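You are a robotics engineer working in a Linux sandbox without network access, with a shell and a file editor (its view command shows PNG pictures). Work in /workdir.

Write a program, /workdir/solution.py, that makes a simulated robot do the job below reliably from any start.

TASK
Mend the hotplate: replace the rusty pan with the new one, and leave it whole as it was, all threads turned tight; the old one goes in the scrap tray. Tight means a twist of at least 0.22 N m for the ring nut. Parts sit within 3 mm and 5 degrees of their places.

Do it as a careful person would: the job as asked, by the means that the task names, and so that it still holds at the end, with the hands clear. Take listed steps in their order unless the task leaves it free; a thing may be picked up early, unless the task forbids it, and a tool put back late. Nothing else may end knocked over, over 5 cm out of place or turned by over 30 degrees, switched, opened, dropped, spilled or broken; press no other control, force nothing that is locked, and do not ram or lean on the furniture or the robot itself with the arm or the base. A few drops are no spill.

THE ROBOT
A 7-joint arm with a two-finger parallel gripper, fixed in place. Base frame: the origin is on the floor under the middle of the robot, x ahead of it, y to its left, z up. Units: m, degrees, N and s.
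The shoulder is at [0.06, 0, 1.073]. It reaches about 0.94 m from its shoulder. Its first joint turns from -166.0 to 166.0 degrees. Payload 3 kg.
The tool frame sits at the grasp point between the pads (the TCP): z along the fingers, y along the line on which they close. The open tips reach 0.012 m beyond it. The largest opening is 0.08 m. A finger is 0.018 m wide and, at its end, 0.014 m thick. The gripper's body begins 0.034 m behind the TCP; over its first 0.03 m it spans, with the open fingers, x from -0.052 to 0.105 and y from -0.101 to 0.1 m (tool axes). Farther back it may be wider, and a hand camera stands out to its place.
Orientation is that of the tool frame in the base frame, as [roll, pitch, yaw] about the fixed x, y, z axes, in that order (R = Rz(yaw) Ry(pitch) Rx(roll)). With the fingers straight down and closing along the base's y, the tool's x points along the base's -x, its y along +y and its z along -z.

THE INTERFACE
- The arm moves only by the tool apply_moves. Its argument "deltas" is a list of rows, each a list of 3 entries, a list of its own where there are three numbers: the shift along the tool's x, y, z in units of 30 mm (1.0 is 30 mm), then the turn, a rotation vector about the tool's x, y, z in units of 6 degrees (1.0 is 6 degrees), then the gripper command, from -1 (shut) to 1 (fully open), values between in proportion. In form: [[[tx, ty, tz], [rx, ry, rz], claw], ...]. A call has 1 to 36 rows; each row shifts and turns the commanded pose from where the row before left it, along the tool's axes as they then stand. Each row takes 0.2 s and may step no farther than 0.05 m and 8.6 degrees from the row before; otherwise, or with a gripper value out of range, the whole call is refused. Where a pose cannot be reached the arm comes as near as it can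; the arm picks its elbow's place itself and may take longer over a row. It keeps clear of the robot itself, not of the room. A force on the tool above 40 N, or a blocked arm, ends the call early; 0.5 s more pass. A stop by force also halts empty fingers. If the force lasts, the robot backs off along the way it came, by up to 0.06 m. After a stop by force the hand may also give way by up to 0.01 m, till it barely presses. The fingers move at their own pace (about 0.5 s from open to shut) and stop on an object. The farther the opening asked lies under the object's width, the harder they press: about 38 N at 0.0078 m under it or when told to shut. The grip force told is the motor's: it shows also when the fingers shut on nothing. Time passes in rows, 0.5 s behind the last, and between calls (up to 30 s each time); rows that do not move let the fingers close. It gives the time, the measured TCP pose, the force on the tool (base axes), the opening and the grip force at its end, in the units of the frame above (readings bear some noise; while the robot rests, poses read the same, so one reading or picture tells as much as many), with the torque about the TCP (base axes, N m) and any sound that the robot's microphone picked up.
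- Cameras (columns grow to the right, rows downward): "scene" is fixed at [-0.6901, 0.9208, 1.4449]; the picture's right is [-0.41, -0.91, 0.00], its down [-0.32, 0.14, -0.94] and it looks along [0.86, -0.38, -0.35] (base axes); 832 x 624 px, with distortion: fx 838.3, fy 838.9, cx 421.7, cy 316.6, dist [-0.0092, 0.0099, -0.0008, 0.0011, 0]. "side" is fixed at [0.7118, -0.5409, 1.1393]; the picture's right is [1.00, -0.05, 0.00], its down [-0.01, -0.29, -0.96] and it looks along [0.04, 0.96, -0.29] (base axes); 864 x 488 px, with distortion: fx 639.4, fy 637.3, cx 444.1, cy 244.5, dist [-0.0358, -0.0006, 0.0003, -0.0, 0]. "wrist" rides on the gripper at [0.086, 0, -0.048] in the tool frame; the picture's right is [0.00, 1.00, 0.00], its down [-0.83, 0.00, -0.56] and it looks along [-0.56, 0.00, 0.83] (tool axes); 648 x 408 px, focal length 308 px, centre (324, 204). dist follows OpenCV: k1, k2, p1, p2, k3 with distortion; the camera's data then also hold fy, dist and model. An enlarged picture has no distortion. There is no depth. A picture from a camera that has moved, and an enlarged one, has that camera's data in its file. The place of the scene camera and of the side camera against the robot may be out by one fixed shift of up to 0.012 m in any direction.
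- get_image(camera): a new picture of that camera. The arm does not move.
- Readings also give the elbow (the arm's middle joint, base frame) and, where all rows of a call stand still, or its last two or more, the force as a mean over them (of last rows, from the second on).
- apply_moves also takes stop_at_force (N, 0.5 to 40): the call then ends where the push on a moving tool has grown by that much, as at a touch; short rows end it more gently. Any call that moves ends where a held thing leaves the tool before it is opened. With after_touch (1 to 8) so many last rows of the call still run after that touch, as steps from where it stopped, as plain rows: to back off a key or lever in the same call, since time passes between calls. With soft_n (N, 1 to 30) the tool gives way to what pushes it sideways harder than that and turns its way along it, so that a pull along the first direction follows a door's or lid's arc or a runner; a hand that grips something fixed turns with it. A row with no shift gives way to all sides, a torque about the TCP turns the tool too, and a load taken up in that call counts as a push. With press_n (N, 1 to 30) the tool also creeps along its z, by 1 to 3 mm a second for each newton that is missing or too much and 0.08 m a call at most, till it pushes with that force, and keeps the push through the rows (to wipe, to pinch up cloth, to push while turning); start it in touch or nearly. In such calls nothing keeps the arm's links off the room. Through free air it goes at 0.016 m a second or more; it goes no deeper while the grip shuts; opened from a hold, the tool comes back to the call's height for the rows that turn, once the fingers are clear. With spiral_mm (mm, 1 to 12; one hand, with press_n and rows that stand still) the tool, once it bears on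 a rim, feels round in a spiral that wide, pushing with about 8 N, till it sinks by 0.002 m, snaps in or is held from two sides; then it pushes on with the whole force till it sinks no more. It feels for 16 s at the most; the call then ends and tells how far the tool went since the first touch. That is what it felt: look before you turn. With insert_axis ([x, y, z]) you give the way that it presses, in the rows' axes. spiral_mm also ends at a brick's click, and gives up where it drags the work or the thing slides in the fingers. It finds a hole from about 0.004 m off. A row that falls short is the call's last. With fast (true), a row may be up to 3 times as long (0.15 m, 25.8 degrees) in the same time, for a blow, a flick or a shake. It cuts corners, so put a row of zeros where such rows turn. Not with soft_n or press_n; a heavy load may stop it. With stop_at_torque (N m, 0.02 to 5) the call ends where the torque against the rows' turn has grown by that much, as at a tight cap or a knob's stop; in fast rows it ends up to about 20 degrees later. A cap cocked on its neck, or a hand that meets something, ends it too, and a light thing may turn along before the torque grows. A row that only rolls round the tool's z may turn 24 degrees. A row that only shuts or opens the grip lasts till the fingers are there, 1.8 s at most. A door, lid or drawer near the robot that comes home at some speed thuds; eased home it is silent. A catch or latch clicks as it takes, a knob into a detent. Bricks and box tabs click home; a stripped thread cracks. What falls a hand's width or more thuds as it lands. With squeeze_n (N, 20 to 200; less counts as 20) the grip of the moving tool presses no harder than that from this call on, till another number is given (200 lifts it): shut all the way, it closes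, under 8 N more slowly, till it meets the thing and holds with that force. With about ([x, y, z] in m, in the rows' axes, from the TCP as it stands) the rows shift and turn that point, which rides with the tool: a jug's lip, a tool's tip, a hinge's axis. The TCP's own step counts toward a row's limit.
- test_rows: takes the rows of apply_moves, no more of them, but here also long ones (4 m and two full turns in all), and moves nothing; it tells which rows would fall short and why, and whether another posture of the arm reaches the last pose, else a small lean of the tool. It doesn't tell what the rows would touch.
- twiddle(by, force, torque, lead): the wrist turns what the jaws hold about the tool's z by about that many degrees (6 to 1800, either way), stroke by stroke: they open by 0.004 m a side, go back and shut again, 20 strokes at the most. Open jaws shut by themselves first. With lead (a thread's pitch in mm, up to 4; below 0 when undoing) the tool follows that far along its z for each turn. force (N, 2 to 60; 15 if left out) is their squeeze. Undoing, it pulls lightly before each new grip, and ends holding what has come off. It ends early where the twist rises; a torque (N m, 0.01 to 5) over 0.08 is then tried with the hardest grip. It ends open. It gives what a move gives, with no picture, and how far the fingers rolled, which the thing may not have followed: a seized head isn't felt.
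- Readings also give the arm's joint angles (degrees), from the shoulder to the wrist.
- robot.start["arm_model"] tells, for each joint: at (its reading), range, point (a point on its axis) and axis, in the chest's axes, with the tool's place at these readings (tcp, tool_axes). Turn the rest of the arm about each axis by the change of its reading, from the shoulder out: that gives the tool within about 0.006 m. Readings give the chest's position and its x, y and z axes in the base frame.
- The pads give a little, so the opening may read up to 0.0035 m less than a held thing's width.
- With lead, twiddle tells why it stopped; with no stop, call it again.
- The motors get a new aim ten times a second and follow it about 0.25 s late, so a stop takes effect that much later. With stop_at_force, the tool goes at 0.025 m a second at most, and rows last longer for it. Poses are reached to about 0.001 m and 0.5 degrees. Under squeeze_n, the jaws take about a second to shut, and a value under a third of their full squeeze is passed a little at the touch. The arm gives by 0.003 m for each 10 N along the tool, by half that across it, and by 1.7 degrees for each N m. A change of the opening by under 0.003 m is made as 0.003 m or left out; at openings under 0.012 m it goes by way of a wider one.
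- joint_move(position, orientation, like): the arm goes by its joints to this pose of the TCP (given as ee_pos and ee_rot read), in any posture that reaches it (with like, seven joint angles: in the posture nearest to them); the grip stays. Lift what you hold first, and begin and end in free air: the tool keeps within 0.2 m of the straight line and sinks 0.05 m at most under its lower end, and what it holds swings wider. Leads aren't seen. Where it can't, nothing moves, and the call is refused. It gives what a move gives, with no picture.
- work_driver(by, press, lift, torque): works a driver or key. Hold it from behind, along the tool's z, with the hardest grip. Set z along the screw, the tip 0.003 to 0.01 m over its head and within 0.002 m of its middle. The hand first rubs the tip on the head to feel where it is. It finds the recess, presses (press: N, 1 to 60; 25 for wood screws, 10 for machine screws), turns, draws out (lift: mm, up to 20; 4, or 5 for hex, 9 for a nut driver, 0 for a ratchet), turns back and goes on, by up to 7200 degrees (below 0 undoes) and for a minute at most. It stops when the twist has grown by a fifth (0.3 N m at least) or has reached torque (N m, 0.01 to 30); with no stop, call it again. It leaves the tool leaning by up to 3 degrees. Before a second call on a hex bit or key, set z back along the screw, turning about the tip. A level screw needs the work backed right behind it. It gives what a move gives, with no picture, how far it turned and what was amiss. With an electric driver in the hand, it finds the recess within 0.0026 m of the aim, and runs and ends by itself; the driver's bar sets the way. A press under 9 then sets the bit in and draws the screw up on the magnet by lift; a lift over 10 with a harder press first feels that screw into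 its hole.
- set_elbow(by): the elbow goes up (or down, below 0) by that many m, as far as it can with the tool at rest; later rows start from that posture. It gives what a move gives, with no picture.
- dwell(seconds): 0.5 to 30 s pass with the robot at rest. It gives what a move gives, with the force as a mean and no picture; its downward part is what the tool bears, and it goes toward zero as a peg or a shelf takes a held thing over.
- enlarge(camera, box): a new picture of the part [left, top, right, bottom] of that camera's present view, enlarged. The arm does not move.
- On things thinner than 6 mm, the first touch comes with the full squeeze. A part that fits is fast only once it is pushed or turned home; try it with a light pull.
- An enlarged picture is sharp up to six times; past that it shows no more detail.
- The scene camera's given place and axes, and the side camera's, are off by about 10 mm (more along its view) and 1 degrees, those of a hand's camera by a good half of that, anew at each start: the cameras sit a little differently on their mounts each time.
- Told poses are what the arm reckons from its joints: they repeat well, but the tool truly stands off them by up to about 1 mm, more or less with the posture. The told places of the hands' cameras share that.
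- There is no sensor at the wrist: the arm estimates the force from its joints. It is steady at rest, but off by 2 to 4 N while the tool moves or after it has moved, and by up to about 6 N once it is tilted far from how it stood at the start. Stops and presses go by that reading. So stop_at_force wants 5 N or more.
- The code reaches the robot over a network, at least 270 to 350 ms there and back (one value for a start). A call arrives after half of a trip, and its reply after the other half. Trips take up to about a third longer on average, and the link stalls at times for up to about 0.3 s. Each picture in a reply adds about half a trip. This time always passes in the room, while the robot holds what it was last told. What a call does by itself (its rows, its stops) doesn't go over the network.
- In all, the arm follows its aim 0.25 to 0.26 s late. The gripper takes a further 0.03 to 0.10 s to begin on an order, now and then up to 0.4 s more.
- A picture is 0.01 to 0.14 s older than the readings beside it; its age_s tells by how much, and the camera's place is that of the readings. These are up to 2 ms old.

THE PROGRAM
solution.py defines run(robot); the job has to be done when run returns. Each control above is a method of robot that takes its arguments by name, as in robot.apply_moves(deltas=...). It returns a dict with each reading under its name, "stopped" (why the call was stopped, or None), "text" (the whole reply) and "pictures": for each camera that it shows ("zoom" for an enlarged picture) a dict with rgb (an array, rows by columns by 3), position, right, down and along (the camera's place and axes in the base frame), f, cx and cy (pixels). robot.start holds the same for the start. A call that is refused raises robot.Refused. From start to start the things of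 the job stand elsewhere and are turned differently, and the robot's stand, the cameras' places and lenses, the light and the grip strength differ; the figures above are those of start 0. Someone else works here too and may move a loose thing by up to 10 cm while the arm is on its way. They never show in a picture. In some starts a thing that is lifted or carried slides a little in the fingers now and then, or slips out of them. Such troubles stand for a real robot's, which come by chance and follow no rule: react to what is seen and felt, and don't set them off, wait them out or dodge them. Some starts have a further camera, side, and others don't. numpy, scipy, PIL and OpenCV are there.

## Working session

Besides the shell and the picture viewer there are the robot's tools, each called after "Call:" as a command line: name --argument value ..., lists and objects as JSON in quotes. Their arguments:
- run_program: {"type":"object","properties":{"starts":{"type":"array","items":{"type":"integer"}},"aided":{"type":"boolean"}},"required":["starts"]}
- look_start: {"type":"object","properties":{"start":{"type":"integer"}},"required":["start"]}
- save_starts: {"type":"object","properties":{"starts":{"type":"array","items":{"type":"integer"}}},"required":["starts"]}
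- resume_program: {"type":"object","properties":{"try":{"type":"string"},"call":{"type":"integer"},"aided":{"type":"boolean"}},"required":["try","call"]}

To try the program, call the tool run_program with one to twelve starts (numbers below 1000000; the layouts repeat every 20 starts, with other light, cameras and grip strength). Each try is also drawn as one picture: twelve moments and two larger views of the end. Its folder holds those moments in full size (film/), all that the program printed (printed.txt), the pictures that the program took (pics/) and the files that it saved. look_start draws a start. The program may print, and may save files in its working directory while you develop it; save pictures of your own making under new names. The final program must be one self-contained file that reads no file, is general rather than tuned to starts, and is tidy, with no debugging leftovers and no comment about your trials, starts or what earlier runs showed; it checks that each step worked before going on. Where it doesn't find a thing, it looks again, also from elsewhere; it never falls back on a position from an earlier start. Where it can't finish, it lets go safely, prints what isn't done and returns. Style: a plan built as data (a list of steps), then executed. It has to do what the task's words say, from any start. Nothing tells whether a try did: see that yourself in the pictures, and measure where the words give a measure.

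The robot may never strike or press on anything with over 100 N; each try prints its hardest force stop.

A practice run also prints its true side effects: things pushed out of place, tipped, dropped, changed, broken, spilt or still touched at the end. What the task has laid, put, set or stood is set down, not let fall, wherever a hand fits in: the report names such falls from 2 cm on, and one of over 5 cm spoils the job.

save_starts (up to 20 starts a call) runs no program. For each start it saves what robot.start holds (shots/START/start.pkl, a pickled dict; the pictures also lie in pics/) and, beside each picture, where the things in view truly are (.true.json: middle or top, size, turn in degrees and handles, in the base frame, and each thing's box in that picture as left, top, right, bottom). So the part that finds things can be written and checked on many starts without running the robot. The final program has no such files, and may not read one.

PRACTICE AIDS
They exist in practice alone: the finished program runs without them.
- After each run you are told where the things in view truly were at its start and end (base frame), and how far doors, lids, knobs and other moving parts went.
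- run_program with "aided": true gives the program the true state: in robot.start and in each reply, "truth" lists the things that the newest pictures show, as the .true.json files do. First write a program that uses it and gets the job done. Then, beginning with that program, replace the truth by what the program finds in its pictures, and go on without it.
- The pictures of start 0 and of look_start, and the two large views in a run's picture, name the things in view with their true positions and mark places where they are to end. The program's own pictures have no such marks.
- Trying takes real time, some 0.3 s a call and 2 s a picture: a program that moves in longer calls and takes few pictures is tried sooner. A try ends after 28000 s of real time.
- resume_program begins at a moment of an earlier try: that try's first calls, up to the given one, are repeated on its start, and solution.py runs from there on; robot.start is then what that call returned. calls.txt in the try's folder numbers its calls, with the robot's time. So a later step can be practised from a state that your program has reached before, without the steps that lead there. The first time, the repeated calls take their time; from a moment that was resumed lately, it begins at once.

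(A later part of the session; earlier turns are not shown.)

```bash
cd /workdir; ls; wc -l src/*.py; cat src/a_geometry.py src/b_shapes.py
```

```text
aided
ba.pkl
ba.py
ba0.py
ba2.py
ba3.py
chk.py
col.py
dev.py
lib0.py
mka.sh
mont.py
old
ortho.py
pics
runs
shots
solution.py
src
start0
summ.py
t1.py
t2.py
t3.py
t4.py
t5.py
tile.py
truth.py
  104 src/a_geometry.py
   91 src/b_shapes.py
   96 src/b_things.py
  232 src/c_vision.py
  102 src/d_arm.py
  186 src/e_bench.py
  259 src/f_look.py
  176 src/g_job.py
 1246 total
"""Mends the hotplate: strips the burner, scraps the rusty pan, fits the new one, builds it all up again.

Everything is found with the hand camera, by fitting the outlines of the things' shapes to its pictures.
Poses are 4 x 4 matrices in the base frame. A thing's own frame sits under its middle, with z up.
The hand's frame is the tool frame turned over: z runs up the fingers, and the camera stands at -x.
"""
import copy
import functools
import itertools

import cv2
import numpy as np
from numpy.linalg import inv, norm
from scipy.spatial.transform import Rotation

MM = 0.001
UP = np.array([0.0, 0.0, 1.0])


# ------------------------------------------------------------------------------------------ frames

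def frame(position=(0, 0, 0), turn=(0, 0, 0)):
    """A pose from a position and a rotation vector in degrees."""
    pose = np.eye(4)
    pose[:3, :3] = Rotation.from_rotvec(np.radians(turn)).as_matrix()
    pose[:3, 3] = position
    return pose


def upright(position=(0, 0, 0), yaw=0.0):
    return frame(position, (0, 0, yaw))


def raised(pose, height):
    return frame(height * UP) @ pose


def transform(pose, points):
    return points @ pose[:3, :3].T + pose[:3, 3]


def place_of(pose):
    return pose[:3, 3]


def yaw_of(pose):
    return np.degrees(np.arctan2(pose[1, 0] - pose[0, 1], pose[0, 0] + pose[1, 1]))


def turn_of(pose):
    return np.degrees(Rotation.from_matrix(pose[:3, :3]).as_rotvec())


def lean_of(pose):
    """The turn that is left of a pose once its yaw is taken out."""
    return turn_of(upright(yaw=-yaw_of(pose)) @ pose)


def tilt_of(pose):
    return np.degrees(np.arccos(np.clip(pose[2, 2], -1, 1)))


def turned(pose, turn, about):
    """The pose, turned by a rotation vector in degrees about a point."""
    return frame(about, turn) @ frame(-np.asarray(about)) @ pose


def apart(first, second):
    """The distance between two points, seen from above."""
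    return norm((first - second)[..., :2], axis=-1)


def heading(yaw):
    return np.array([np.cos(np.radians(yaw)), np.sin(np.radians(yaw)), 0.0])


def bearing(vector):
    return np.degrees(np.arctan2(vector[1], vector[0]))


def wrapped(angle, period=360.0):
    return (angle + period / 2) % period - period / 2


def unit(vectors):
    return vectors / np.maximum(norm(vectors, axis=-1, keepdims=True), 1e-12)


def lattice(*axes):
    """All combinations of the values on the axes, one to a row."""
    return np.stack(np.meshgrid(*axes, indexing="ij"), axis=-1).reshape(-1, len(axes))


def around(half, step):
    """Values a step apart from -half to half."""
    count = int(round(half / step))
    return step * np.arange(-count, count + 1)


def nearby(sideways, step, upward=0):
    """Shifts a step apart, as far as given to each side and up and down; all three in mm."""
    return MM * lattice(around(sideways, step), around(sideways, step), around(upward, step))


# ------------------------------------------------------------------------------------------ shapes

class Sweep:
    """A profile of (radius, height) in mm, from the underside outward and up, swept round z.

    A hollow profile is a closed loop; another one is shut at both ends. stretch draws the circles out
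    to rounded rectangles. creases are the numbers of the profile's points that show as lines.
    """

    def __init__(self, profile, creases=(), hollow=False, stretch=(0, 0), at=(0, 0, 0), yaw=0, sides=32):
        angle = (np.arange(sides) + 0.5) * 2 * np.pi / sides
        spokes = np.stack([np.cos(angle), np.sin(angle), 0 * angle], axis=1) / np.cos(np.pi / sides / 1.2)
        rings = [np.sign(spokes) * (*stretch, 0) + radius * spokes + height * UP for radius, height in profile]
        ends = (rings[-1], rings[0]) if hollow else (rings[0] * UP, rings[-1] * UP)
        self.rings = transform(upright(yaw=yaw), MM * (np.array([ends[0], *rings, ends[1]]) + at))
        self.creases = np.isin(np.arange(len(profile)), creases)


class Shape:
    """The triangles of some sweeps, points along their edges, and spots on the first sweep's surface.

    The points lie spacing mm apart. lines, in mm, stand in for the edges where only these are well defined.
    """

    def __init__(self, sweeps, spacing=2.5, lines=()):
        triangles, edges = [], []
        for sweep in sweeps:
            ring, beside = sweep.rings, np.roll(sweep.rings, -1, axis=1)
            normal = unit(np.cross(beside[:-1] - ring[1:], beside[1:] - ring[:-1]))
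            triangles += [np.stack(corners, axis=2).reshape(-1, 3, 3)
                          for corners in ((ring[:-1], beside[:-1], beside[1:]), (ring[:-1], beside[1:], ring[1:]))]
            crease = np.broadcast_to(sweep.creases[:, None, None], ring[1:-1].shape)
            edges += [np.stack(edge, axis=2).reshape(-1, 5, 3) for edge in (
                (ring[1:-1], beside[1:-1], normal[:-1], normal[1:], crease),
                (ring[2:], ring[1:-1], np.roll(normal[1:], 1, axis=1), normal[1:], 0 * normal[1:]))]
        if lines:
            edges = [[(MM * np.array(start), MM * np.array(end), UP, UP, np.ones(3)) for start, end in lines]]
        self.triangles = np.concatenate(triangles)
        start, end, first, second, crease = np.concatenate(edges).transpose(1, 0, 2)
        convex = np.sum(np.cross(second, first) * unit(end - start), axis=1) > 0.01
        counts = np.ceil(norm(end - start, axis=1) / spacing / MM).astype(int) * (convex | (crease[:, 0] > 0))
        edge = np.repeat(np.arange(len(counts)), counts)
        share = np.concatenate([(np.arange(count) + 0.5) / count for count in counts if count])
        self.points = start[edge] + share[:, None] * (end - start)[edge]
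        self.tangents = unit(end - start)[edge]
        self.normals = np.stack([first[edge], second[edge]])
        self.crease = crease[edge, 0] > 0
        skin = np.concatenate(triangles[:2])
        a, b, c = skin.transpose(1, 0, 2)
        areas, chance = np.cross(b - a, c - a), np.random.default_rng(0)
        faces = chance.choice(len(areas), 300, p=norm(areas, axis=1) / norm(areas, axis=1).sum())
        self.spots = np.einsum("nk,nkj->nj", chance.dirichlet((2, 2, 2), len(faces)), skin[faces])
        self.spot_normals = unit(areas[faces])

    def contour(self, eye):
        """Which edge points lie on the silhouette or on a crease that faces the eye."""
        first, second = np.sum(self.normals * (eye - self.points), axis=2) > 0
        return (first != second) | (self.crease & first)

    def face(self, eye):
        """Which spots of the surface face the eye squarely."""
        return np.sum(self.spot_normals * unit(eye - self.spots), axis=1) > 0.45


QUARTERS = (0, 90, 180, 270)
PAN_SHAPE = Shape([Sweep([(11.8, 0), (49.9, 0), (63, 18), (59.3, 18), (48.4, 3), (11.8, 3)], (2, 3, 4, 5), True, sides=48)])
NUT_SHAPE = Shape([Sweep([(11.4, 0), (18.4, 0), (19.1, 1), (19.1, 15), (18.4, 16.3), (11.4, 16.3)], (1, 4, 5), True)], 1.5)
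CROWN_SHAPE = Shape([Sweep([(11.6, 1), (17, 0), (17, 5), (27, 5), (27, 20), (19.9, 20), (18.7, 12), (11.6, 12)],
                           (1, 3, 4, 5, 7), True)], 2)
CAP_SHAPE = Shape([Sweep([(17, 0), (17, 6.8), (28, 6.8), (28, 14.6), (10, 16)], (0, 2, 3))], 2)
GRATE_SHAPE = Shape(
    [Sweep([(83.8, 22.7), (91.5, 22.7), (91.5, 27.9), (83.8, 27.9)], (), True, sides=48)]
    + [Sweep([(2.5, -0.5), (4.9, 3), (4.9, 55)], at=(88, 0, 0), yaw=yaw, sides=12) for yaw in QUARTERS]
    + [Sweep([(0, 54.2), (0, 67.4)], stretch=(36.1, 3.65), at=(56.9, 0, 0), yaw=yaw, sides=4) for yaw in QUARTERS])
BODY_SHAPE = Shape(
    [Sweep([(6.5, 4), (6.5, 59.4), (2.9, 63)], stretch=(98.45, 93.45), sides=12),
     Sweep([(11, 63), (11, 89.8), (9.6, 93.2), (6.8, 93.2)], (2, 3))]
    + [Sweep([(7.75, 63), (10.5, 63), (10.5, 71), (7.75, 71)], (2, 3), True, at=(88, 0, 0), yaw=yaw + 45, sides=16)
       for yaw in QUARTERS])
TRAY_SHAPE = Shape([Sweep([(9.2, 3), (10, 24), (6.9, 24), (6.9, 4)], stretch=(69.9, 64.9), sides=16)])
BOARD_SHAPE = Shape([Sweep([(0, 0), (0, 11.5)], (1,), stretch=(360, 165), sides=4)], 5)


def fingers_shape(gap):
    """The two fingers, whose dark pads show sharp seams against their white backs."""
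    half = gap / MM / 2
    return Shape(
        [Sweep([(0, -9), (0, 8)], stretch=(8.8, 4.7), at=(0, side * (half + 4.7), 0), sides=4) for side in (-1, 1)]
        + [Sweep([(0, -9), (0, 8), (9, 34)], stretch=(8.8, 2.5), at=(0, side * (half + 11.9), 0), sides=4) for side in (-1, 1)], 0.5,
        [((-8.8, side * (half + y), -7), (-8.8, side * (half + y), 5)) for side in (-1, 1) for y in (9.4, 14.35)]
        + [((-9.5, side * (half + 2), -9), (-9.5, side * (half + 13), -9)) for side in (-1, 1)])
```

```bash
cd /workdir; cat src/b_things.py src/c_vision.py
```

```text
# ------------------------------------------------------------------------------------------ things

# A colour is a range each for log(red / green), log(blue / green) and the brightness.
DARK = ((-0.25, 0.2), (-0.25, 0.3), (0, 90))
STEEL = ((-0.2, 0.1), (-0.13, 0.22), (70, 400))
CREAM = ((-0.08, 0.11), (-0.28, 0.02), (70, 400))
RUST = ((0.37, 0.9), (-0.6, -0.08), (15, 200))
BRASS = ((-0.1, 1.2), (-3.0, -0.62), (25, 400))
BLUE = ((-1.2, -0.15), (0.2, 1.2), (25, 400))
WOOD = ((0.03, 0.36), (-0.62, -0.13), (110, 400))


class Thing:
    """Something on the bench; its pose is None till it is found.

    Its bulk is a block of this size with rounded corners, in mm. A hollow one has only a wall and a floor,
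    and may flare toward its rim. period is the turn after which it looks the same; round things have none.
    """

    def __init__(self, name, size, corner=0.0, shape=None, colour=None, period=None, wall=None, flare=0.0):
        self.name, self.shape, self.colour, self.period, self.pose = name, shape, colour, period, None
        self.half, self.height, self.corner = MM * np.array(size[:2]) / 2, MM * size[2], MM * corner
        self.wall, self.flare = wall and MM * wall, flare

    @property
    def middle(self):
        return transform(self.pose, self.height / 2 * UP)

    @property
    def top(self):
        return self.middle[2] + self.height / 2 * abs(self.pose[2, 2]) + self.half[0] * norm(self.pose[2, :2])

    def lowest(self, pose):
        """The height of the thing's lowest point, were it at this pose."""
        return transform(pose, self.shape.points)[:, 2].min()

    def beyond(self, local):
        excess = abs(local[..., :2]) - self.half + self.corner
        return norm(np.maximum(excess, 0), axis=-1) + np.minimum(excess.max(axis=-1), 0) - self.corner

    def outside(self, points):
        """How far the points lie outside the block, seen from above."""
        return self.beyond(transform(inv(upright(self.middle, yaw_of(self.pose))), points))

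    def clearance(self, points, upward):
        """How far the points keep from the thing; heights are known better, so they count upward times as much."""
        local = transform(inv(self.pose), points)
        under_rim = self.height - local[..., 2]
        sideways = self.beyond(local) + self.flare * np.clip(under_rim, 0, self.height)
        if self.wall:
            sideways = np.maximum(sideways, np.minimum(-sideways - self.wall, upward * (local[..., 2] - self.wall)))
        return np.maximum(sideways, upward * np.maximum(-under_rim, -local[..., 2]))


class Part(Thing):
    """A thing that the hand moves.

    seat is its height in mm over the hotplate's foot, and entry the length of its way down into that seat.
    grips are poses of the hand in its frame, each with a bonus. width is the opening in mm that holds it,
    and opening the one that takes it in.
    """

    def __init__(self, name, diameter, height, shape, colour, seat, entry, grips, width, opening, **build):
        super().__init__(name, (diameter, diameter, height), diameter / 2, shape, colour, **build)
        self.seat, self.entry, self.grips, self.width, self.opening = MM * seat, MM * entry, grips, MM * width, MM * opening


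WALL_SLANT = 36.0
WALL_PINCH = frame((0, 0, -7.5 * MM))
LEAN_WORTH = 0.6 * MM


def round_grips(height):
    """Grips across a round part; the hand leans about the line between its pads only where it has to."""
    return [(upright((height + 2 * (lean != 0)) * MM * UP, yaw) @ frame(turn=(0, lean, 0)), -2 * LEAN_WORTH * abs(lean))
            for lean in around(108, 12) for yaw in range(0, 360, 15)]


def wall_grips():
    """Pinches of a pan's slanting wall, the hand leaning outward; the nearer to the slant the better."""
    return [(upright(yaw=yaw) @ frame(MM * np.array([58.6, 0, 14.5]), (0, lean, 0)) @ upright(yaw=side) @ inv(WALL_PINCH),
             LEAN_WORTH * lean) for lean in (31, 22, 14, 6) for yaw in range(0, 360, 15) for side in (90, -90)]


def arm_grips():
    """Grips of the grate by one of its four arms, near the middle."""
    return [(upright(yaw=yaw) @ frame(MM * np.array([-36, 0, 62.5]), (0, lean, 0)) @ upright(yaw=side),
             -2 * LEAN_WORTH * abs(lean) - 15 * MM * (side != 0))
            for lean in around(24, 12) for yaw in QUARTERS for side in (0, 180)]


def given(hold, angle):
    """The hold of a part after it has swung by this angle in the fingers, toward lying square to them."""
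    return turned(hold, min(angle, tilt_of(hold)) * unit(np.cross(hold[:3, 2], UP)), place_of(WALL_PINCH))


# ------------------------------------------------------------------------------------------ vision

FIXED = (0, 0, 0, 0, 0, 0)
VIEW_SPREAD = (0.4, 0.4, 0.4, 0.06, 0.06, 0.06)
EDGE_NOISE, CLEAR_EDGE, DIRECTIONS = 1.5, 0.6, 12


class View:
    """A picture of the hand camera, with the hand's pose and the poses in it of the fingers and of what they hold."""

    def __init__(self, picture, hand, gap, holds=()):
        self.image = cv2.GaussianBlur(np.float32(picture["rgb"]), (0, 0), 0.6)
        self.focal, self.centre = picture["f"], np.array([picture["cx"], picture["cy"]])
        self.size = np.array(self.image.shape[1::-1])
        self.hand, self.colour_maps = hand, {}
        self.fingers = Thing("fingers", (0, 0, 0), shape=fingers_shape(gap), colour=DARK)
        self.carried = {self.fingers: np.eye(4), **dict(holds)}

    def project(self, points):
        return self.focal * points[..., :2] / np.maximum(points[..., 2:], 0.01) + self.centre

    def shows(self, points):
        pixels = self.project(points)
        return np.all((pixels > 4) & (pixels < self.size - 5), axis=-1) & (points[..., 2] > 0.01)

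    def across(self, points, tangents):
        """The unit normals, in the picture, of edges through these points."""
        along = unit(self.project(points + 1e-5 * tangents) - self.project(points))
        return along[..., ::-1] * (-1, 1)

    def cells(self, points):
        """The rows and columns at which the points show."""
        pixels = np.clip(self.project(points) + 0.5, 0, self.size - 1).astype(int)
        return pixels[..., 1], pixels[..., 0]

    def colour_map(self, colour):
        """How well each pixel fits the colour, from 0 to 1."""
        if colour not in self.colour_maps:
            red, green, blue = np.log(self.image + 10).transpose(2, 0, 1)
            measures = (red - green, blue - green, self.image.max(axis=2))
            inside = [np.minimum(measure - low, high - measure) / soft
                      for measure, (low, high), soft in zip(measures, colour, (0.08, 0.08, 25))]
            self.colour_maps[colour] = np.clip(0.5 + np.min(inside, axis=0), 0, 1)
        return self.colour_maps[colour]

    def edge_maps(self):
        """For each direction, how clearly an edge runs across it at or beside each pixel, from 0 to 1."""
        down, right = np.gradient(np.sqrt(self.image + 10), axis=(0, 1))
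        whole = np.sum(down ** 2 + right ** 2, axis=2)
        maps = []
        for angle in np.arange(DIRECTIONS) * np.pi / DIRECTIONS:
            part = np.sum((np.cos(angle) * right + np.sin(angle) * down) ** 2, axis=2)
            clear = np.float32(np.minimum(np.sqrt(part) / CLEAR_EDGE, 1) * (part / (whole + 1e-6)) ** 4)
            maps.append(np.pad(cv2.GaussianBlur(cv2.dilate(clear, None), (0, 0), 0.8)[1:-1, 1:-1], 1))
        return np.array(maps)

    def edges_at(self, points, normals):
        """How clearly edges with these normals run through the points."""
        directions = np.round(np.arctan2(normals[:, 1], normals[:, 0]) / np.pi * DIRECTIONS).astype(int) % DIRECTIONS
        return self.edge_maps[(directions, *self.cells(points))]

    def edges(self, pixels, normals, reach):
        """For each pixel, the offset along its normal to the likeliest edge within reach, and that edge's strength."""
        steps = around(reach + 1.5, 0.5)
        line = pixels[:, None] + steps[:, None] * normals[:, None]
        lines = [np.float32(line + side * normals[:, None, ::-1] * (-1, 1)) for side in (-1.5, 0, 1.5)]
        profile = np.mean([cv2.remap(self.image, at, None, cv2.INTER_LINEAR, borderMode=cv2.BORDER_REPLICATE) for at in lines], axis=0)
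        profile = np.sqrt(profile + 10)
        slope = norm(profile[:, 2:] - profile[:, :-2], axis=2)
        before, here, after = slope[:, :-2], slope[:, 1:-1], slope[:, 2:]
        peaks = here * (here >= before) * (here > after)
        best = np.argmax(np.sqrt(peaks) * np.exp(-(steps[2:-2] / reach) ** 2), axis=1)
        before, here, after, strength = (part[np.arange(len(best)), best] for part in (before, here, after, peaks))
        fine = 0.25 * (after - before) / np.maximum(2 * here - before - after, 1e-6)
        return steps[2:-2][best] + np.clip(fine, -0.25, 0.25), strength


class Screen:
    """The faces that some things turn to the camera; scene gives their poses in its frame."""

    def __init__(self, scene):
        corners = np.concatenate([transform(pose, thing.shape.triangles) for thing, pose in scene.items()])
        a, b, c = np.float32(corners).transpose(1, 0, 2)
        normal = unit(np.cross(b - a, c - a))
        offset = np.sum(normal * a, axis=1)
        self.normals, self.offsets = normal[offset < 0], offset[offset < 0, None]
        self.sides = [np.cross(start, end)[offset < 0] for start, end in ((a, b), (b, c), (c, a))]

    def hides(self, points):
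        rays = np.float32(points).T
        covered = self.normals @ rays < self.offsets - 0.4 * MM
        for side in self.sides:
            covered &= side @ rays <= 0
        return covered.any(axis=0)


def thinned(numbers, most):
    return numbers[np.linspace(0, len(numbers) - 1, min(most, len(numbers))).astype(int)]


def twist(points, pull):
    """How errors that grow along pull at these points grow with a small shift and turn of their frame."""
    return np.column_stack([pull, np.cross(points, pull)])


class Eye:
    """Finds things in views, and knows where the camera sits on the hand."""

    def __init__(self, mount, things):
        self.mount, self.things = mount, things

    def camera(self, view):
        return view.hand @ self.mount

    def scene(self, view, without=None):
        """The poses of the fingers and of all found things in the camera's frame."""
        poses = {thing: inv(self.mount) @ hold for thing, hold in view.carried.items()}
        poses.update({thing: inv(self.camera(view)) @ thing.pose for thing in self.things if thing.pose is not None})
        return {thing: pose for thing, pose in poses.items() if thing is not without}

    def outline(self, view, thing, pose, screen, most):
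        """The points of the thing's outline that a view shows, their normals there, and their share of the whole."""
        shape = thing.shape
        numbers = thinned(np.flatnonzero(shape.contour(place_of(inv(pose)))), most)
        numbers = numbers[~Screen({thing: pose}).hides(transform(pose, shape.points[numbers]))]
        points = transform(pose, shape.points[numbers])
        seen = view.shows(points) & ~screen.hides(points)
        return points[seen], view.across(points, shape.tangents[numbers] @ pose[:3, :3].T)[seen], seen.sum() / max(len(seen), 1)

    def shown(self, view, thing):
        """The share of the thing's outline that the view ought to show."""
        return self.outline(view, thing, inv(self.camera(view)) @ thing.pose, Screen(self.scene(view, thing)), 100)[2]

    def search(self, views, thing, poses, shifts=np.zeros((1, 3))):
        """Tries the thing at these poses, each moved by all the shifts; gives for each its best score and pose, the best first.

        A score, from 0 to 1, says how well edges lie under the thing's outline and its colour within.
        """
        others = [self.scene(view, thing) for view in views]
        screens = [Screen(scene or {view.fingers: frame(-UP)}) for view, scene in zip(views, others)]
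        found = []
        for pose in poses:
            scores, shares = np.zeros(len(shifts)), 0.0
            for view, screen in zip(views, screens):
                camera = self.camera(view)
                at, moved = inv(camera) @ pose, (shifts @ camera[:3, :3])[:, None]
                spots = transform(at, thing.shape.spots[thing.shape.face(place_of(inv(at)))][:40])
                spots = spots[view.shows(spots)]
                spots = spots[~screen.hides(spots)]
                colour = view.colour_map(thing.colour)[view.cells(spots + moved)].sum(axis=1) / max(len(spots), 1)
                likely = colour > 0.25
                if likely.any():
                    points, normals, share = self.outline(view, thing, at, screen, 120)
                    edges = view.edges_at(points + moved[likely], normals).sum(axis=1) / max(len(points), 1)
                    scores[likely] += share * edges * np.minimum(colour[likely] / 0.7, 1)
                    shares += share
                else:
                    shares += len(spots) > 0
            found.append((scores.max() / max(shares, 0.4), frame(shifts[np.argmax(scores)]) @ pose))
        return sorted(found, key=lambda one: -one[0])

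    def score(self, views, thing):
        return self.search(views, thing, [thing.pose])[0][0]

    def pinpoint(self, views, thing, poses, shifts, turns=(8, 4)):
        """Puts the thing, however it may lie, where it matches best; searches from these poses, ever finer, and gives the score."""
        found = self.search(views, thing, poses, shifts)
        for turn in turns:
            poses = [turned(pose, turn * axis, transform(pose, thing.height / 2 * UP))
                     for _, pose in found[:10] for axis in (0 * UP, *np.eye(3), *-np.eye(3))]
            found = self.search(views, thing, poses, nearby(4.5, 1.5, 3))
        fitted = []
        for _, thing.pose in found[:5]:
            self.fit(views, {thing: (3, 3, 3, 4, 4, 4)}, (5, 3, 2, 1.5))
            fitted.append((self.score(views, thing), thing.pose))
        score, thing.pose = max(fitted, key=lambda one: one[0])
        return score

    def fit(self, views, spreads, reaches, mount_spread=FIXED, pivot=None):
        """Moves the things in spreads, and the mount, till their outlines lie on the edges in the views.

        A spread says how far a pose may be off, as three shifts in mm and three turns in degrees: about
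        the thing's own axes, or about those of the pivot. Edges are sought within each of the reaches in turn.
        """
        things = list(spreads)
        scales = np.array([*spreads.values(), mount_spread] + [VIEW_SPREAD if len(views) > 1 else FIXED] * len(views), float)
        scales = scales * np.repeat([MM, np.radians(1)], 3)
        pivots = [thing.pose if pivot is None else pivot for thing in things]
        offsets = [inv(about) @ thing.pose for about, thing in zip(pivots, things)]
        mount, hands, unknown = self.mount, [view.hand for view in views], np.zeros(scales.size)
        for reach in reaches:
            matches = [(number, slot, *match) for number, view in enumerate(views)
                       for slot, thing in enumerate(things + [view.fingers] * any(mount_spread))
                       for match in self.matches(view, thing, reach)]
            for _ in range(3):
                matrix, vector = np.eye(scales.size), unknown.copy()
                for number, slot, local, pixels, normals, strengths in matches:
                    view, on_bench = views[number], slot < len(things)
                    pose = inv(self.camera(view)) @ things[slot].pose if on_bench else inv(self.mount)
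                    points = transform(pose, local)
                    errors = np.sum((view.project(points) - pixels) * normals, axis=1)
                    pull = np.column_stack([normals, -np.sum(normals * points[:, :2], axis=1) / points[:, 2]]) * view.focal / points[:, 2:]
                    slopes = np.zeros((len(local), *scales.shape))
                    slopes[:, len(things)] = -twist(points, pull)
                    if on_bench:
                        slopes[:, slot] = twist(transform(offsets[slot], local), pull @ (pose @ inv(offsets[slot]))[:3, :3])
                        slopes[:, len(things) + 1 + number] = -twist(transform(self.mount, points), pull @ self.mount[:3, :3].T)
                    slopes = (slopes * scales).reshape(len(local), -1)
                    weights = (np.minimum(strengths / CLEAR_EDGE, 1) / (1 + (errors / (0.4 * reach)) ** 2) / EDGE_NOISE) ** 2
                    matrix += slopes.T @ (slopes * weights[:, None])
                    vector += slopes.T @ (errors * weights)
                unknown -= np.linalg.solve(matrix, vector)
                steps = [frame(step[:3], np.degrees(step[3:])) for step in unknown.reshape(-1, 6) * scales]
                for thing, about, step, offset in zip(things, pivots, steps, offsets):
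                    thing.pose = about @ step @ offset
                self.mount = mount @ steps[len(things)]
                for view, hand, step in zip(views, hands, steps[len(things) + 1:]):
                    view.hand = hand @ step
        for view, hand in zip(views, hands):
            view.hand = hand

    def matches(self, view, thing, reach):
        """Points of the thing's outline, in its own frame, with the edges found near them; nothing if it is out of sight."""
        scene = self.scene(view)
        pose = scene.pop(thing)
        points, normals, _ = self.outline(view, thing, pose, Screen(scene), 400)
        if len(points) > 8:
            offsets, strengths = view.edges(view.project(points), normals, reach)
            yield transform(inv(pose), points), view.project(points) + offsets[:, None] * normals, normals, strengths
```

```bash
cd /workdir; cat src/d_arm.py src/e_bench.py
```

```text
# ------------------------------------------------------------------------------------------ arm

FLIP = np.diag([-1.0, 1.0, -1.0, 1.0])
FULL_OPENING = 0.08
WRIST_HEIGHT, WRIST_OFFSET, ARM_LENGTH = 0.207, 0.088, 0.7175
ROLL_MIDDLE, ROLL_PLAY, MOST_LEAN = 45.0, 145.0, 45.0
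TOUCH_N, BUMP_N = 6, 12


class Trouble(Exception):
    """A step went wrong; it may be tried again."""


class Arm:
    """Moves the hand along straight lines. hand is the measured pose, and aim the commanded one."""

    def __init__(self, robot):
        self.robot = robot
        self.shoulder = np.add(robot.start["chest position"], robot.start["arm_model"]["point"][1])
        self.note(robot.start)
        self.aim, self.claw = self.hand, 1.0

    def note(self, reading):
        tool = frame(reading["ee_pos"])
        tool[:3, :3] = Rotation.from_euler("xyz", reading["ee_rot"], degrees=True).as_matrix()
        self.hand, self.gap, self.joints = tool @ FLIP, reading["finger_gap"], reading["joint angles"]
        return reading

    def bearing(self, pose):
        return bearing(place_of(pose) - self.shoulder)

    def roll(self, pose):
        """The hand's yaw against the arm's bearing, counted the way that the last joint can give it."""
        return wrapped(yaw_of(pose) - self.bearing(pose) - ROLL_MIDDLE) + ROLL_MIDDLE

    def slack(self, pose):
        """How much farther the arm could stretch with the hand at this pose."""
        wrist = transform(inv(pose), self.shoulder) - WRIST_HEIGHT * UP
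        return ARM_LENGTH - np.hypot(norm(wrist[:2]) - WRIST_OFFSET, wrist[2])

    def reaches(self, pose):
        return tilt_of(pose) < MOST_LEAN and abs(self.roll(pose) - ROLL_MIDDLE) < ROLL_PLAY and self.slack(pose) > 0

    def drawn_in(self, pose, slack=0.0):
        """The pose, drawn toward the shoulder as far as is needed to reach it."""
        while self.slack(pose) < slack:
            pose = frame(-MM * heading(self.bearing(pose))) @ pose
        return pose

    def path(self, start, goal, stride, eased=False):
        """Poses along the straight way to the goal, turning the way round that the last joint allows."""
        turn = wrapped(yaw_of(goal) - yaw_of(start))
        if abs(turn) > 20:
            by_joints = self.joints[0] + self.joints[2] - self.joints[6]
            turn += 360 * round((self.bearing(goal) + self.roll(goal) - by_joints - turn) / 360)
        begin = np.array([*place_of(start), yaw_of(start), *lean_of(start)])
        change = np.array([*place_of(goal), yaw_of(start) + turn, *lean_of(goal)]) - begin
        shares = np.linspace(0, 1, int(max(norm(change[:3]) / stride, (abs(turn) + norm(change[4:])) / 5)) + 2)
        if eased:
            shares = (1 - np.cos(np.pi * shares)) / 2
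        return [upright(at[:3], at[3]) @ frame(turn=at[4:]) for at in begin + shares[:, None] * change]

    def move(self, goal, stride=0.03, guard=None, free=True, **limits):
        """Goes to the goal, or till the tool meets a force of guard, and tells if it got there.

        A free hand starts from where it is measured to be, which makes up for its lag; a bound one from its aim.
        """
        poses = [pose @ FLIP for pose in self.path(self.hand if free else self.aim, goal, stride, guard is None)]
        steps = [inv(before) @ after for before, after in zip(poses, poses[1:])]
        rows = [[list(place_of(step) / 0.03), list(turn_of(step) / 6), self.claw] for step in steps]
        if guard is not None:
            limits["stop_at_force"] = guard
        for first in range(0, len(rows), 36):
            if self.note(self.robot.apply_moves(deltas=rows[first:first + 36], **limits))["stopped"]:
                self.aim = self.hand
                return False
        self.aim = goal
        return True

    def go(self, goal, stride=0.03):
        """A move through free air."""
        for _ in range(3):
            if not self.move(goal, stride):
                raise Trouble("the arm was stopped on its way")
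            if norm(place_of(self.hand) - place_of(goal)) < 6 * MM:
                return
        raise Trouble("the arm did not get where it was sent")

    def open_to(self, gap):
        self.claw = float(np.clip(2 * gap / FULL_OPENING - 1, -1, 1))
        self.note(self.robot.apply_moves(deltas=[[[0, 0, 0], [0, 0, 0], self.claw]]))

    def rest(self):
        self.note(self.robot.dwell(seconds=0.5))

    def twiddle(self, **how):
        reading = self.note(self.robot.twiddle(**how))
        self.aim = self.hand
        self.claw = -1.0 if reading["finger_force"] > 5 else 2 * self.gap / FULL_OPENING - 1
        return reading


# ------------------------------------------------------------------------------------------ room to work in

HAND_POINTS = MM * np.concatenate([
    lattice((-35, -5, 25, 52), around(101, 14.4), (34, 64)), lattice((-105, -80, -55), (-25, 0, 25), (34, 64))])
AMPLE, LEAST = 22 * MM, 3 * MM
THREAD_PITCH, THREAD_HEIGHT = 1.5 * MM, 4.5 * MM


def finger_points(opening):
    return MM * np.array([(x, side * (opening / MM / 2 + y), z) for x in (-9, 0, 9) for side in (-1, 1)
                          for y, z in ((0, -10), (7, -10), (14, -8), (16, 8), (22, 20), (28, 34))])


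def swept(poses, points):
    """The points of a frame at each of its poses."""
    poses = np.array(poses)
    return points @ poses[:, :3, :3].transpose(0, 2, 1) + poses[:, None, :3, 3]


class Place:
    """Where a part is to be put.

    It rides with its mate, if it has one, and the part may first touch it at the height entry. The part may come down
    aslant by one of the gives, and then settles. Of the turns that look alike, a degree from this one costs worth.
    """

    def __init__(self, part, pose, mate=None, entry=0.0, gives=(0,), worth=0.0):
        self.mate, self.entry, self.gives = mate, entry, gives
        self.offset = inv(mate.pose) @ pose if mate else pose
        self.turns = [(yaw, -worth * abs(yaw)) for yaw in range(-180, 180, part.period or 15)]

    def pose(self, yaw=0.0):
        return (self.mate.pose @ self.offset if self.mate else self.offset) @ upright(yaw=yaw)


class Bench:
    """The things of the job, and the choice of grips and free spots among them."""

    def __init__(self, arm):
        self.arm = arm
        self.table = Thing("table", (0, 0, 30))
        self.board = Thing("board", (720, 330, 12), 0, BOARD_SHAPE, WOOD, period=180)
        self.backdrop = Thing("whatever stands behind the board", (2000, 400, 300))
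        self.tray = Thing("scrap tray", (160, 150, 24), 10, TRAY_SHAPE, BLUE, period=180, wall=4)
        self.body = Thing("hotplate", (210, 200, 63), 6, BODY_SHAPE, CREAM, period=180)
        self.fixtures = {Thing("knob", (50, 80, 55)): frame((55 * MM, -100 * MM, 0)),
                         Thing("stud", (22, 22, 93), 11): frame(),
                         **{Thing("socket", (21, 21, 71), 10.5): frame(88 * MM * heading(yaw + 45)) for yaw in QUARTERS}}
        self.grate = Part("pot grate", 186, 68, GRATE_SHAPE, DARK, 63, 8, arm_grips(), 8, 30, period=90)
        self.cap = Part("burner cap", 56, 16, CAP_SHAPE, DARK, 95, 7, round_grips(18), 54.5, 70)
        self.crown = Part("flame crown", 54, 20, CROWN_SHAPE, STEEL, 82, 11, round_grips(15), 52, 67)
        self.nut = Part("ring nut", 38, 16, NUT_SHAPE, BRASS, 66, 27, round_grips(14.5), 36.3, 52)
        self.old_pan, self.new_pan = self.pans = [
            Part(name, 126, 18, PAN_SHAPE, colour, 63, 30, wall_grips(), 3, 12, wall=3.6, flare=0.72)
            for name, colour in (("rusty pan", RUST), ("new pan", STEEL))]
        self.parts = [self.grate, self.cap, self.crown, self.nut, *self.pans]
        self.things = [self.board, self.tray, self.body, *self.parts]

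    # ---- where things are and belong

    def seat(self, part):
        return self.body.pose @ upright(part.seat * UP, 45)

    def seated(self, part, lift=0.0):
        """Whether the part lies in its seat on the hotplate, or up to lift over it."""
        if part.pose is None:
            return False
        off = inv(self.seat(part)) @ part.pose
        return (norm(off[:2, 3]) < 3 * MM and -2.5 * MM < off[2, 3] < lift + 2.5 * MM and tilt_of(off) < 4
                and (not part.period or abs(wrapped(yaw_of(off), part.period)) < 4))

    def riders(self, thing):
        """The parts that lie on the hotplate, or in the tray."""
        return [part for part in self.parts if part.pose is not None and thing not in self.parts and thing.outside(part.middle) < 0]

    def scrapped(self, part):
        return part in self.riders(self.tray) and part.top < self.tray.top + 4 * MM

    def seat_place(self, part):
        lift = THREAD_HEIGHT * (part is self.nut)
        seat = raised(self.seat(part), lift)
        if part is self.cap:
            seat[:2, 3] = self.crown.pose[:2, 3]
        return Place(part, seat, self.body, part.entry - lift, (0, 12, 20, 28) if part in self.pans else (0,),
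                     0.1 * MM * (part in (self.grate, self.cap, self.crown)))

    def scrap_place(self, part):
        return Place(part, raised(self.tray.pose, self.tray.wall), self.tray, self.tray.height - self.tray.wall, (0, 12, 20, 28))

    def levels(self, point, slack):
        """The heights that something may be resting on, within slack of this point."""
        heights = []
        for thing, rises in ((self.body, (2 * MM, 20 * MM)), (self.board, (MM,)), (self.table, (0,))):
            if thing.pose is not None and thing.outside(point) < slack:
                heights += [thing.top + rise for rise in rises]
                if thing.outside(point) < -slack:
                    break
        return heights

    # ---- room for the hand

    def obstacles(self, without=None):
        for fixture, offset in self.fixtures.items():
            fixture.pose = self.body.pose @ offset
        return [thing for thing in (self.table, *self.things, *self.fixtures) if thing is not without and thing.pose is not None]

    def passing_height(self, hands, points):
        """The least height for the hand at which these points of it pass over everything, along these poses."""
        points = swept([frame(-hand[2, 3] * UP) @ hand for hand in hands], points).reshape(-1, 3)
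        return 12 * MM + max(thing.top - points[thing.outside(points) < 15 * MM, 2].min(initial=np.inf) for thing in self.obstacles())

    def merits(self, part, hands):
        """How good each pose is for the open hand: roomy, well in reach, and with the camera toward the robot."""
        merits = np.full(len(hands), -np.inf)
        reached = [number for number, hand in enumerate(hands) if self.arm.reaches(hand)]
        if reached:
            hands = [hands[number] for number in reached]
            body, fingers = swept(hands, HAND_POINTS), swept(hands, finger_points(part.opening))
            room = np.min([np.minimum(thing.clearance(body, 2).min(axis=1), thing.clearance(fingers, 10).min(axis=1))
                           for thing in (*self.obstacles(part), self.backdrop)], axis=0)
            ease = [0.1 * min(self.arm.slack(hand), 0.04) - 0.02 * MM * abs(self.arm.roll(hand)) for hand in hands]
            merits[reached] = np.where(room > -LEAST, np.minimum(room, AMPLE) + 10 * np.minimum(room - LEAST, 0) + ease, -np.inf)
        return merits

    def best_landing(self, part, hold, place):
        """The merit, the turn and the give with which a part in this hold is best put in a place."""
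        choices = list(itertools.product(place.turns, place.gives))
        merits = self.merits(part, [place.pose(yaw) @ inv(given(hold, give)) for (yaw, _), give in choices])
        merits += [bonus - LEAN_WORTH * give for (_, bonus), give in choices]
        (yaw, _), give = choices[np.argmax(merits)]
        return merits.max(), yaw, give

    def best_grip(self, part, pose, place=None):
        """The best grip of the part at this pose that can also put it in the place; None if there is none."""
        merits = self.merits(part, [pose @ grip for grip, _ in part.grips]) + [bonus for _, bonus in part.grips]
        best, best_merit = None, -np.inf
        for number in np.argsort(-merits)[:80]:
            if merits[number] + AMPLE + 4 * MM <= best_merit:
                break
            grip = part.grips[number][0]
            merit = merits[number] + (self.best_landing(part, self.hold_of(part, grip), place)[0] if place else AMPLE + 4 * MM)
            if merit > best_merit:
                best, best_merit = grip, merit
        return best

    def hold_of(self, part, grip):
        """The part's pose in the hand once it is lifted; a pan swings till its wall lies flat between the pads."""
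        return given(inv(grip), tilt_of(grip) - WALL_SLANT) if part in self.pans else inv(grip)

    def reserved(self, part):
        """Points that the hand will take up when it changes the pans."""
        poses = [pose for pose in (self.scrap_place(self.old_pan).pose(), self.new_pan.pose) if pose is not None]
        grips = [self.best_grip(pan, pose) if pan is not part else None for pan, pose in zip(self.pans, poses)]
        return [point for pose, grip in zip(poses, grips) if grip is not None for point in transform(pose @ grip, HAND_POINTS)]

    def free_place(self, part):
        """A level spot for the part, with room round it and away from the table's edge."""
        table, board = self.table, self.board
        spots = transform(table.pose, lattice(around(table.half[0], 5 * MM), around(table.half[1], 5 * MM), [0]))
        spots[:, 2] = np.where(board.outside(spots) < 0, board.top, table.top)
        rooms = [thing.outside(spots) - part.half[0] for thing in (*self.obstacles(part), self.backdrop) if thing not in (table, board)]
        rooms += [np.maximum(apart(spots, point) - part.half[0], 2 * (point[2] - spots[:, 2] - part.height)) for point in self.reserved(part)]
        far = apart(spots, self.arm.shoulder)
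        cost = (0.01 * apart(spots, self.body.middle) + 0.05 * np.maximum(far - 0.7, 0)
                + 0.15 * np.maximum(table.outside(spots) + part.half[0] + 60 * MM, 0))
        choices = []
        for yaw in yaw_of(table.pose) + 45 + (around(45, 15) if part.period else np.zeros(1)):
            feet = spots[:, None] + [part.half[0] * heading(yaw + turn) for turn in range(0, 360, part.period or 45)]
            side = np.where(spots[:, 2:] > table.top, -1, 1)
            footing = np.minimum(side * board.outside(feet), -table.outside(feet)).min(axis=1)
            room = np.minimum(np.min([*rooms, footing], axis=0), AMPLE)
            choices += [(room[number] - cost[number], number, yaw) for number in np.flatnonzero((room > LEAST) & (far < 0.85))]
        grips = [grip for grip, bonus in part.grips if bonus >= 0]
        best, best_merit = None, -np.inf
        for merit, number, yaw in sorted(choices, reverse=True)[:1500]:
            if merit <= best_merit:
                break
            pose = upright(spots[number], yaw)
            merit = min(merit, self.merits(part, [pose @ grip for grip in grips]).max() - cost[number])
            if merit > best_merit:
                best, best_merit = pose, merit
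        if best is None:
            raise Trouble(f"there is no free spot for the {part.name}")
        return Place(part, best, gives=(0, 12, 24) if part is self.grate else (0, 12, 24, 36, 48))
```

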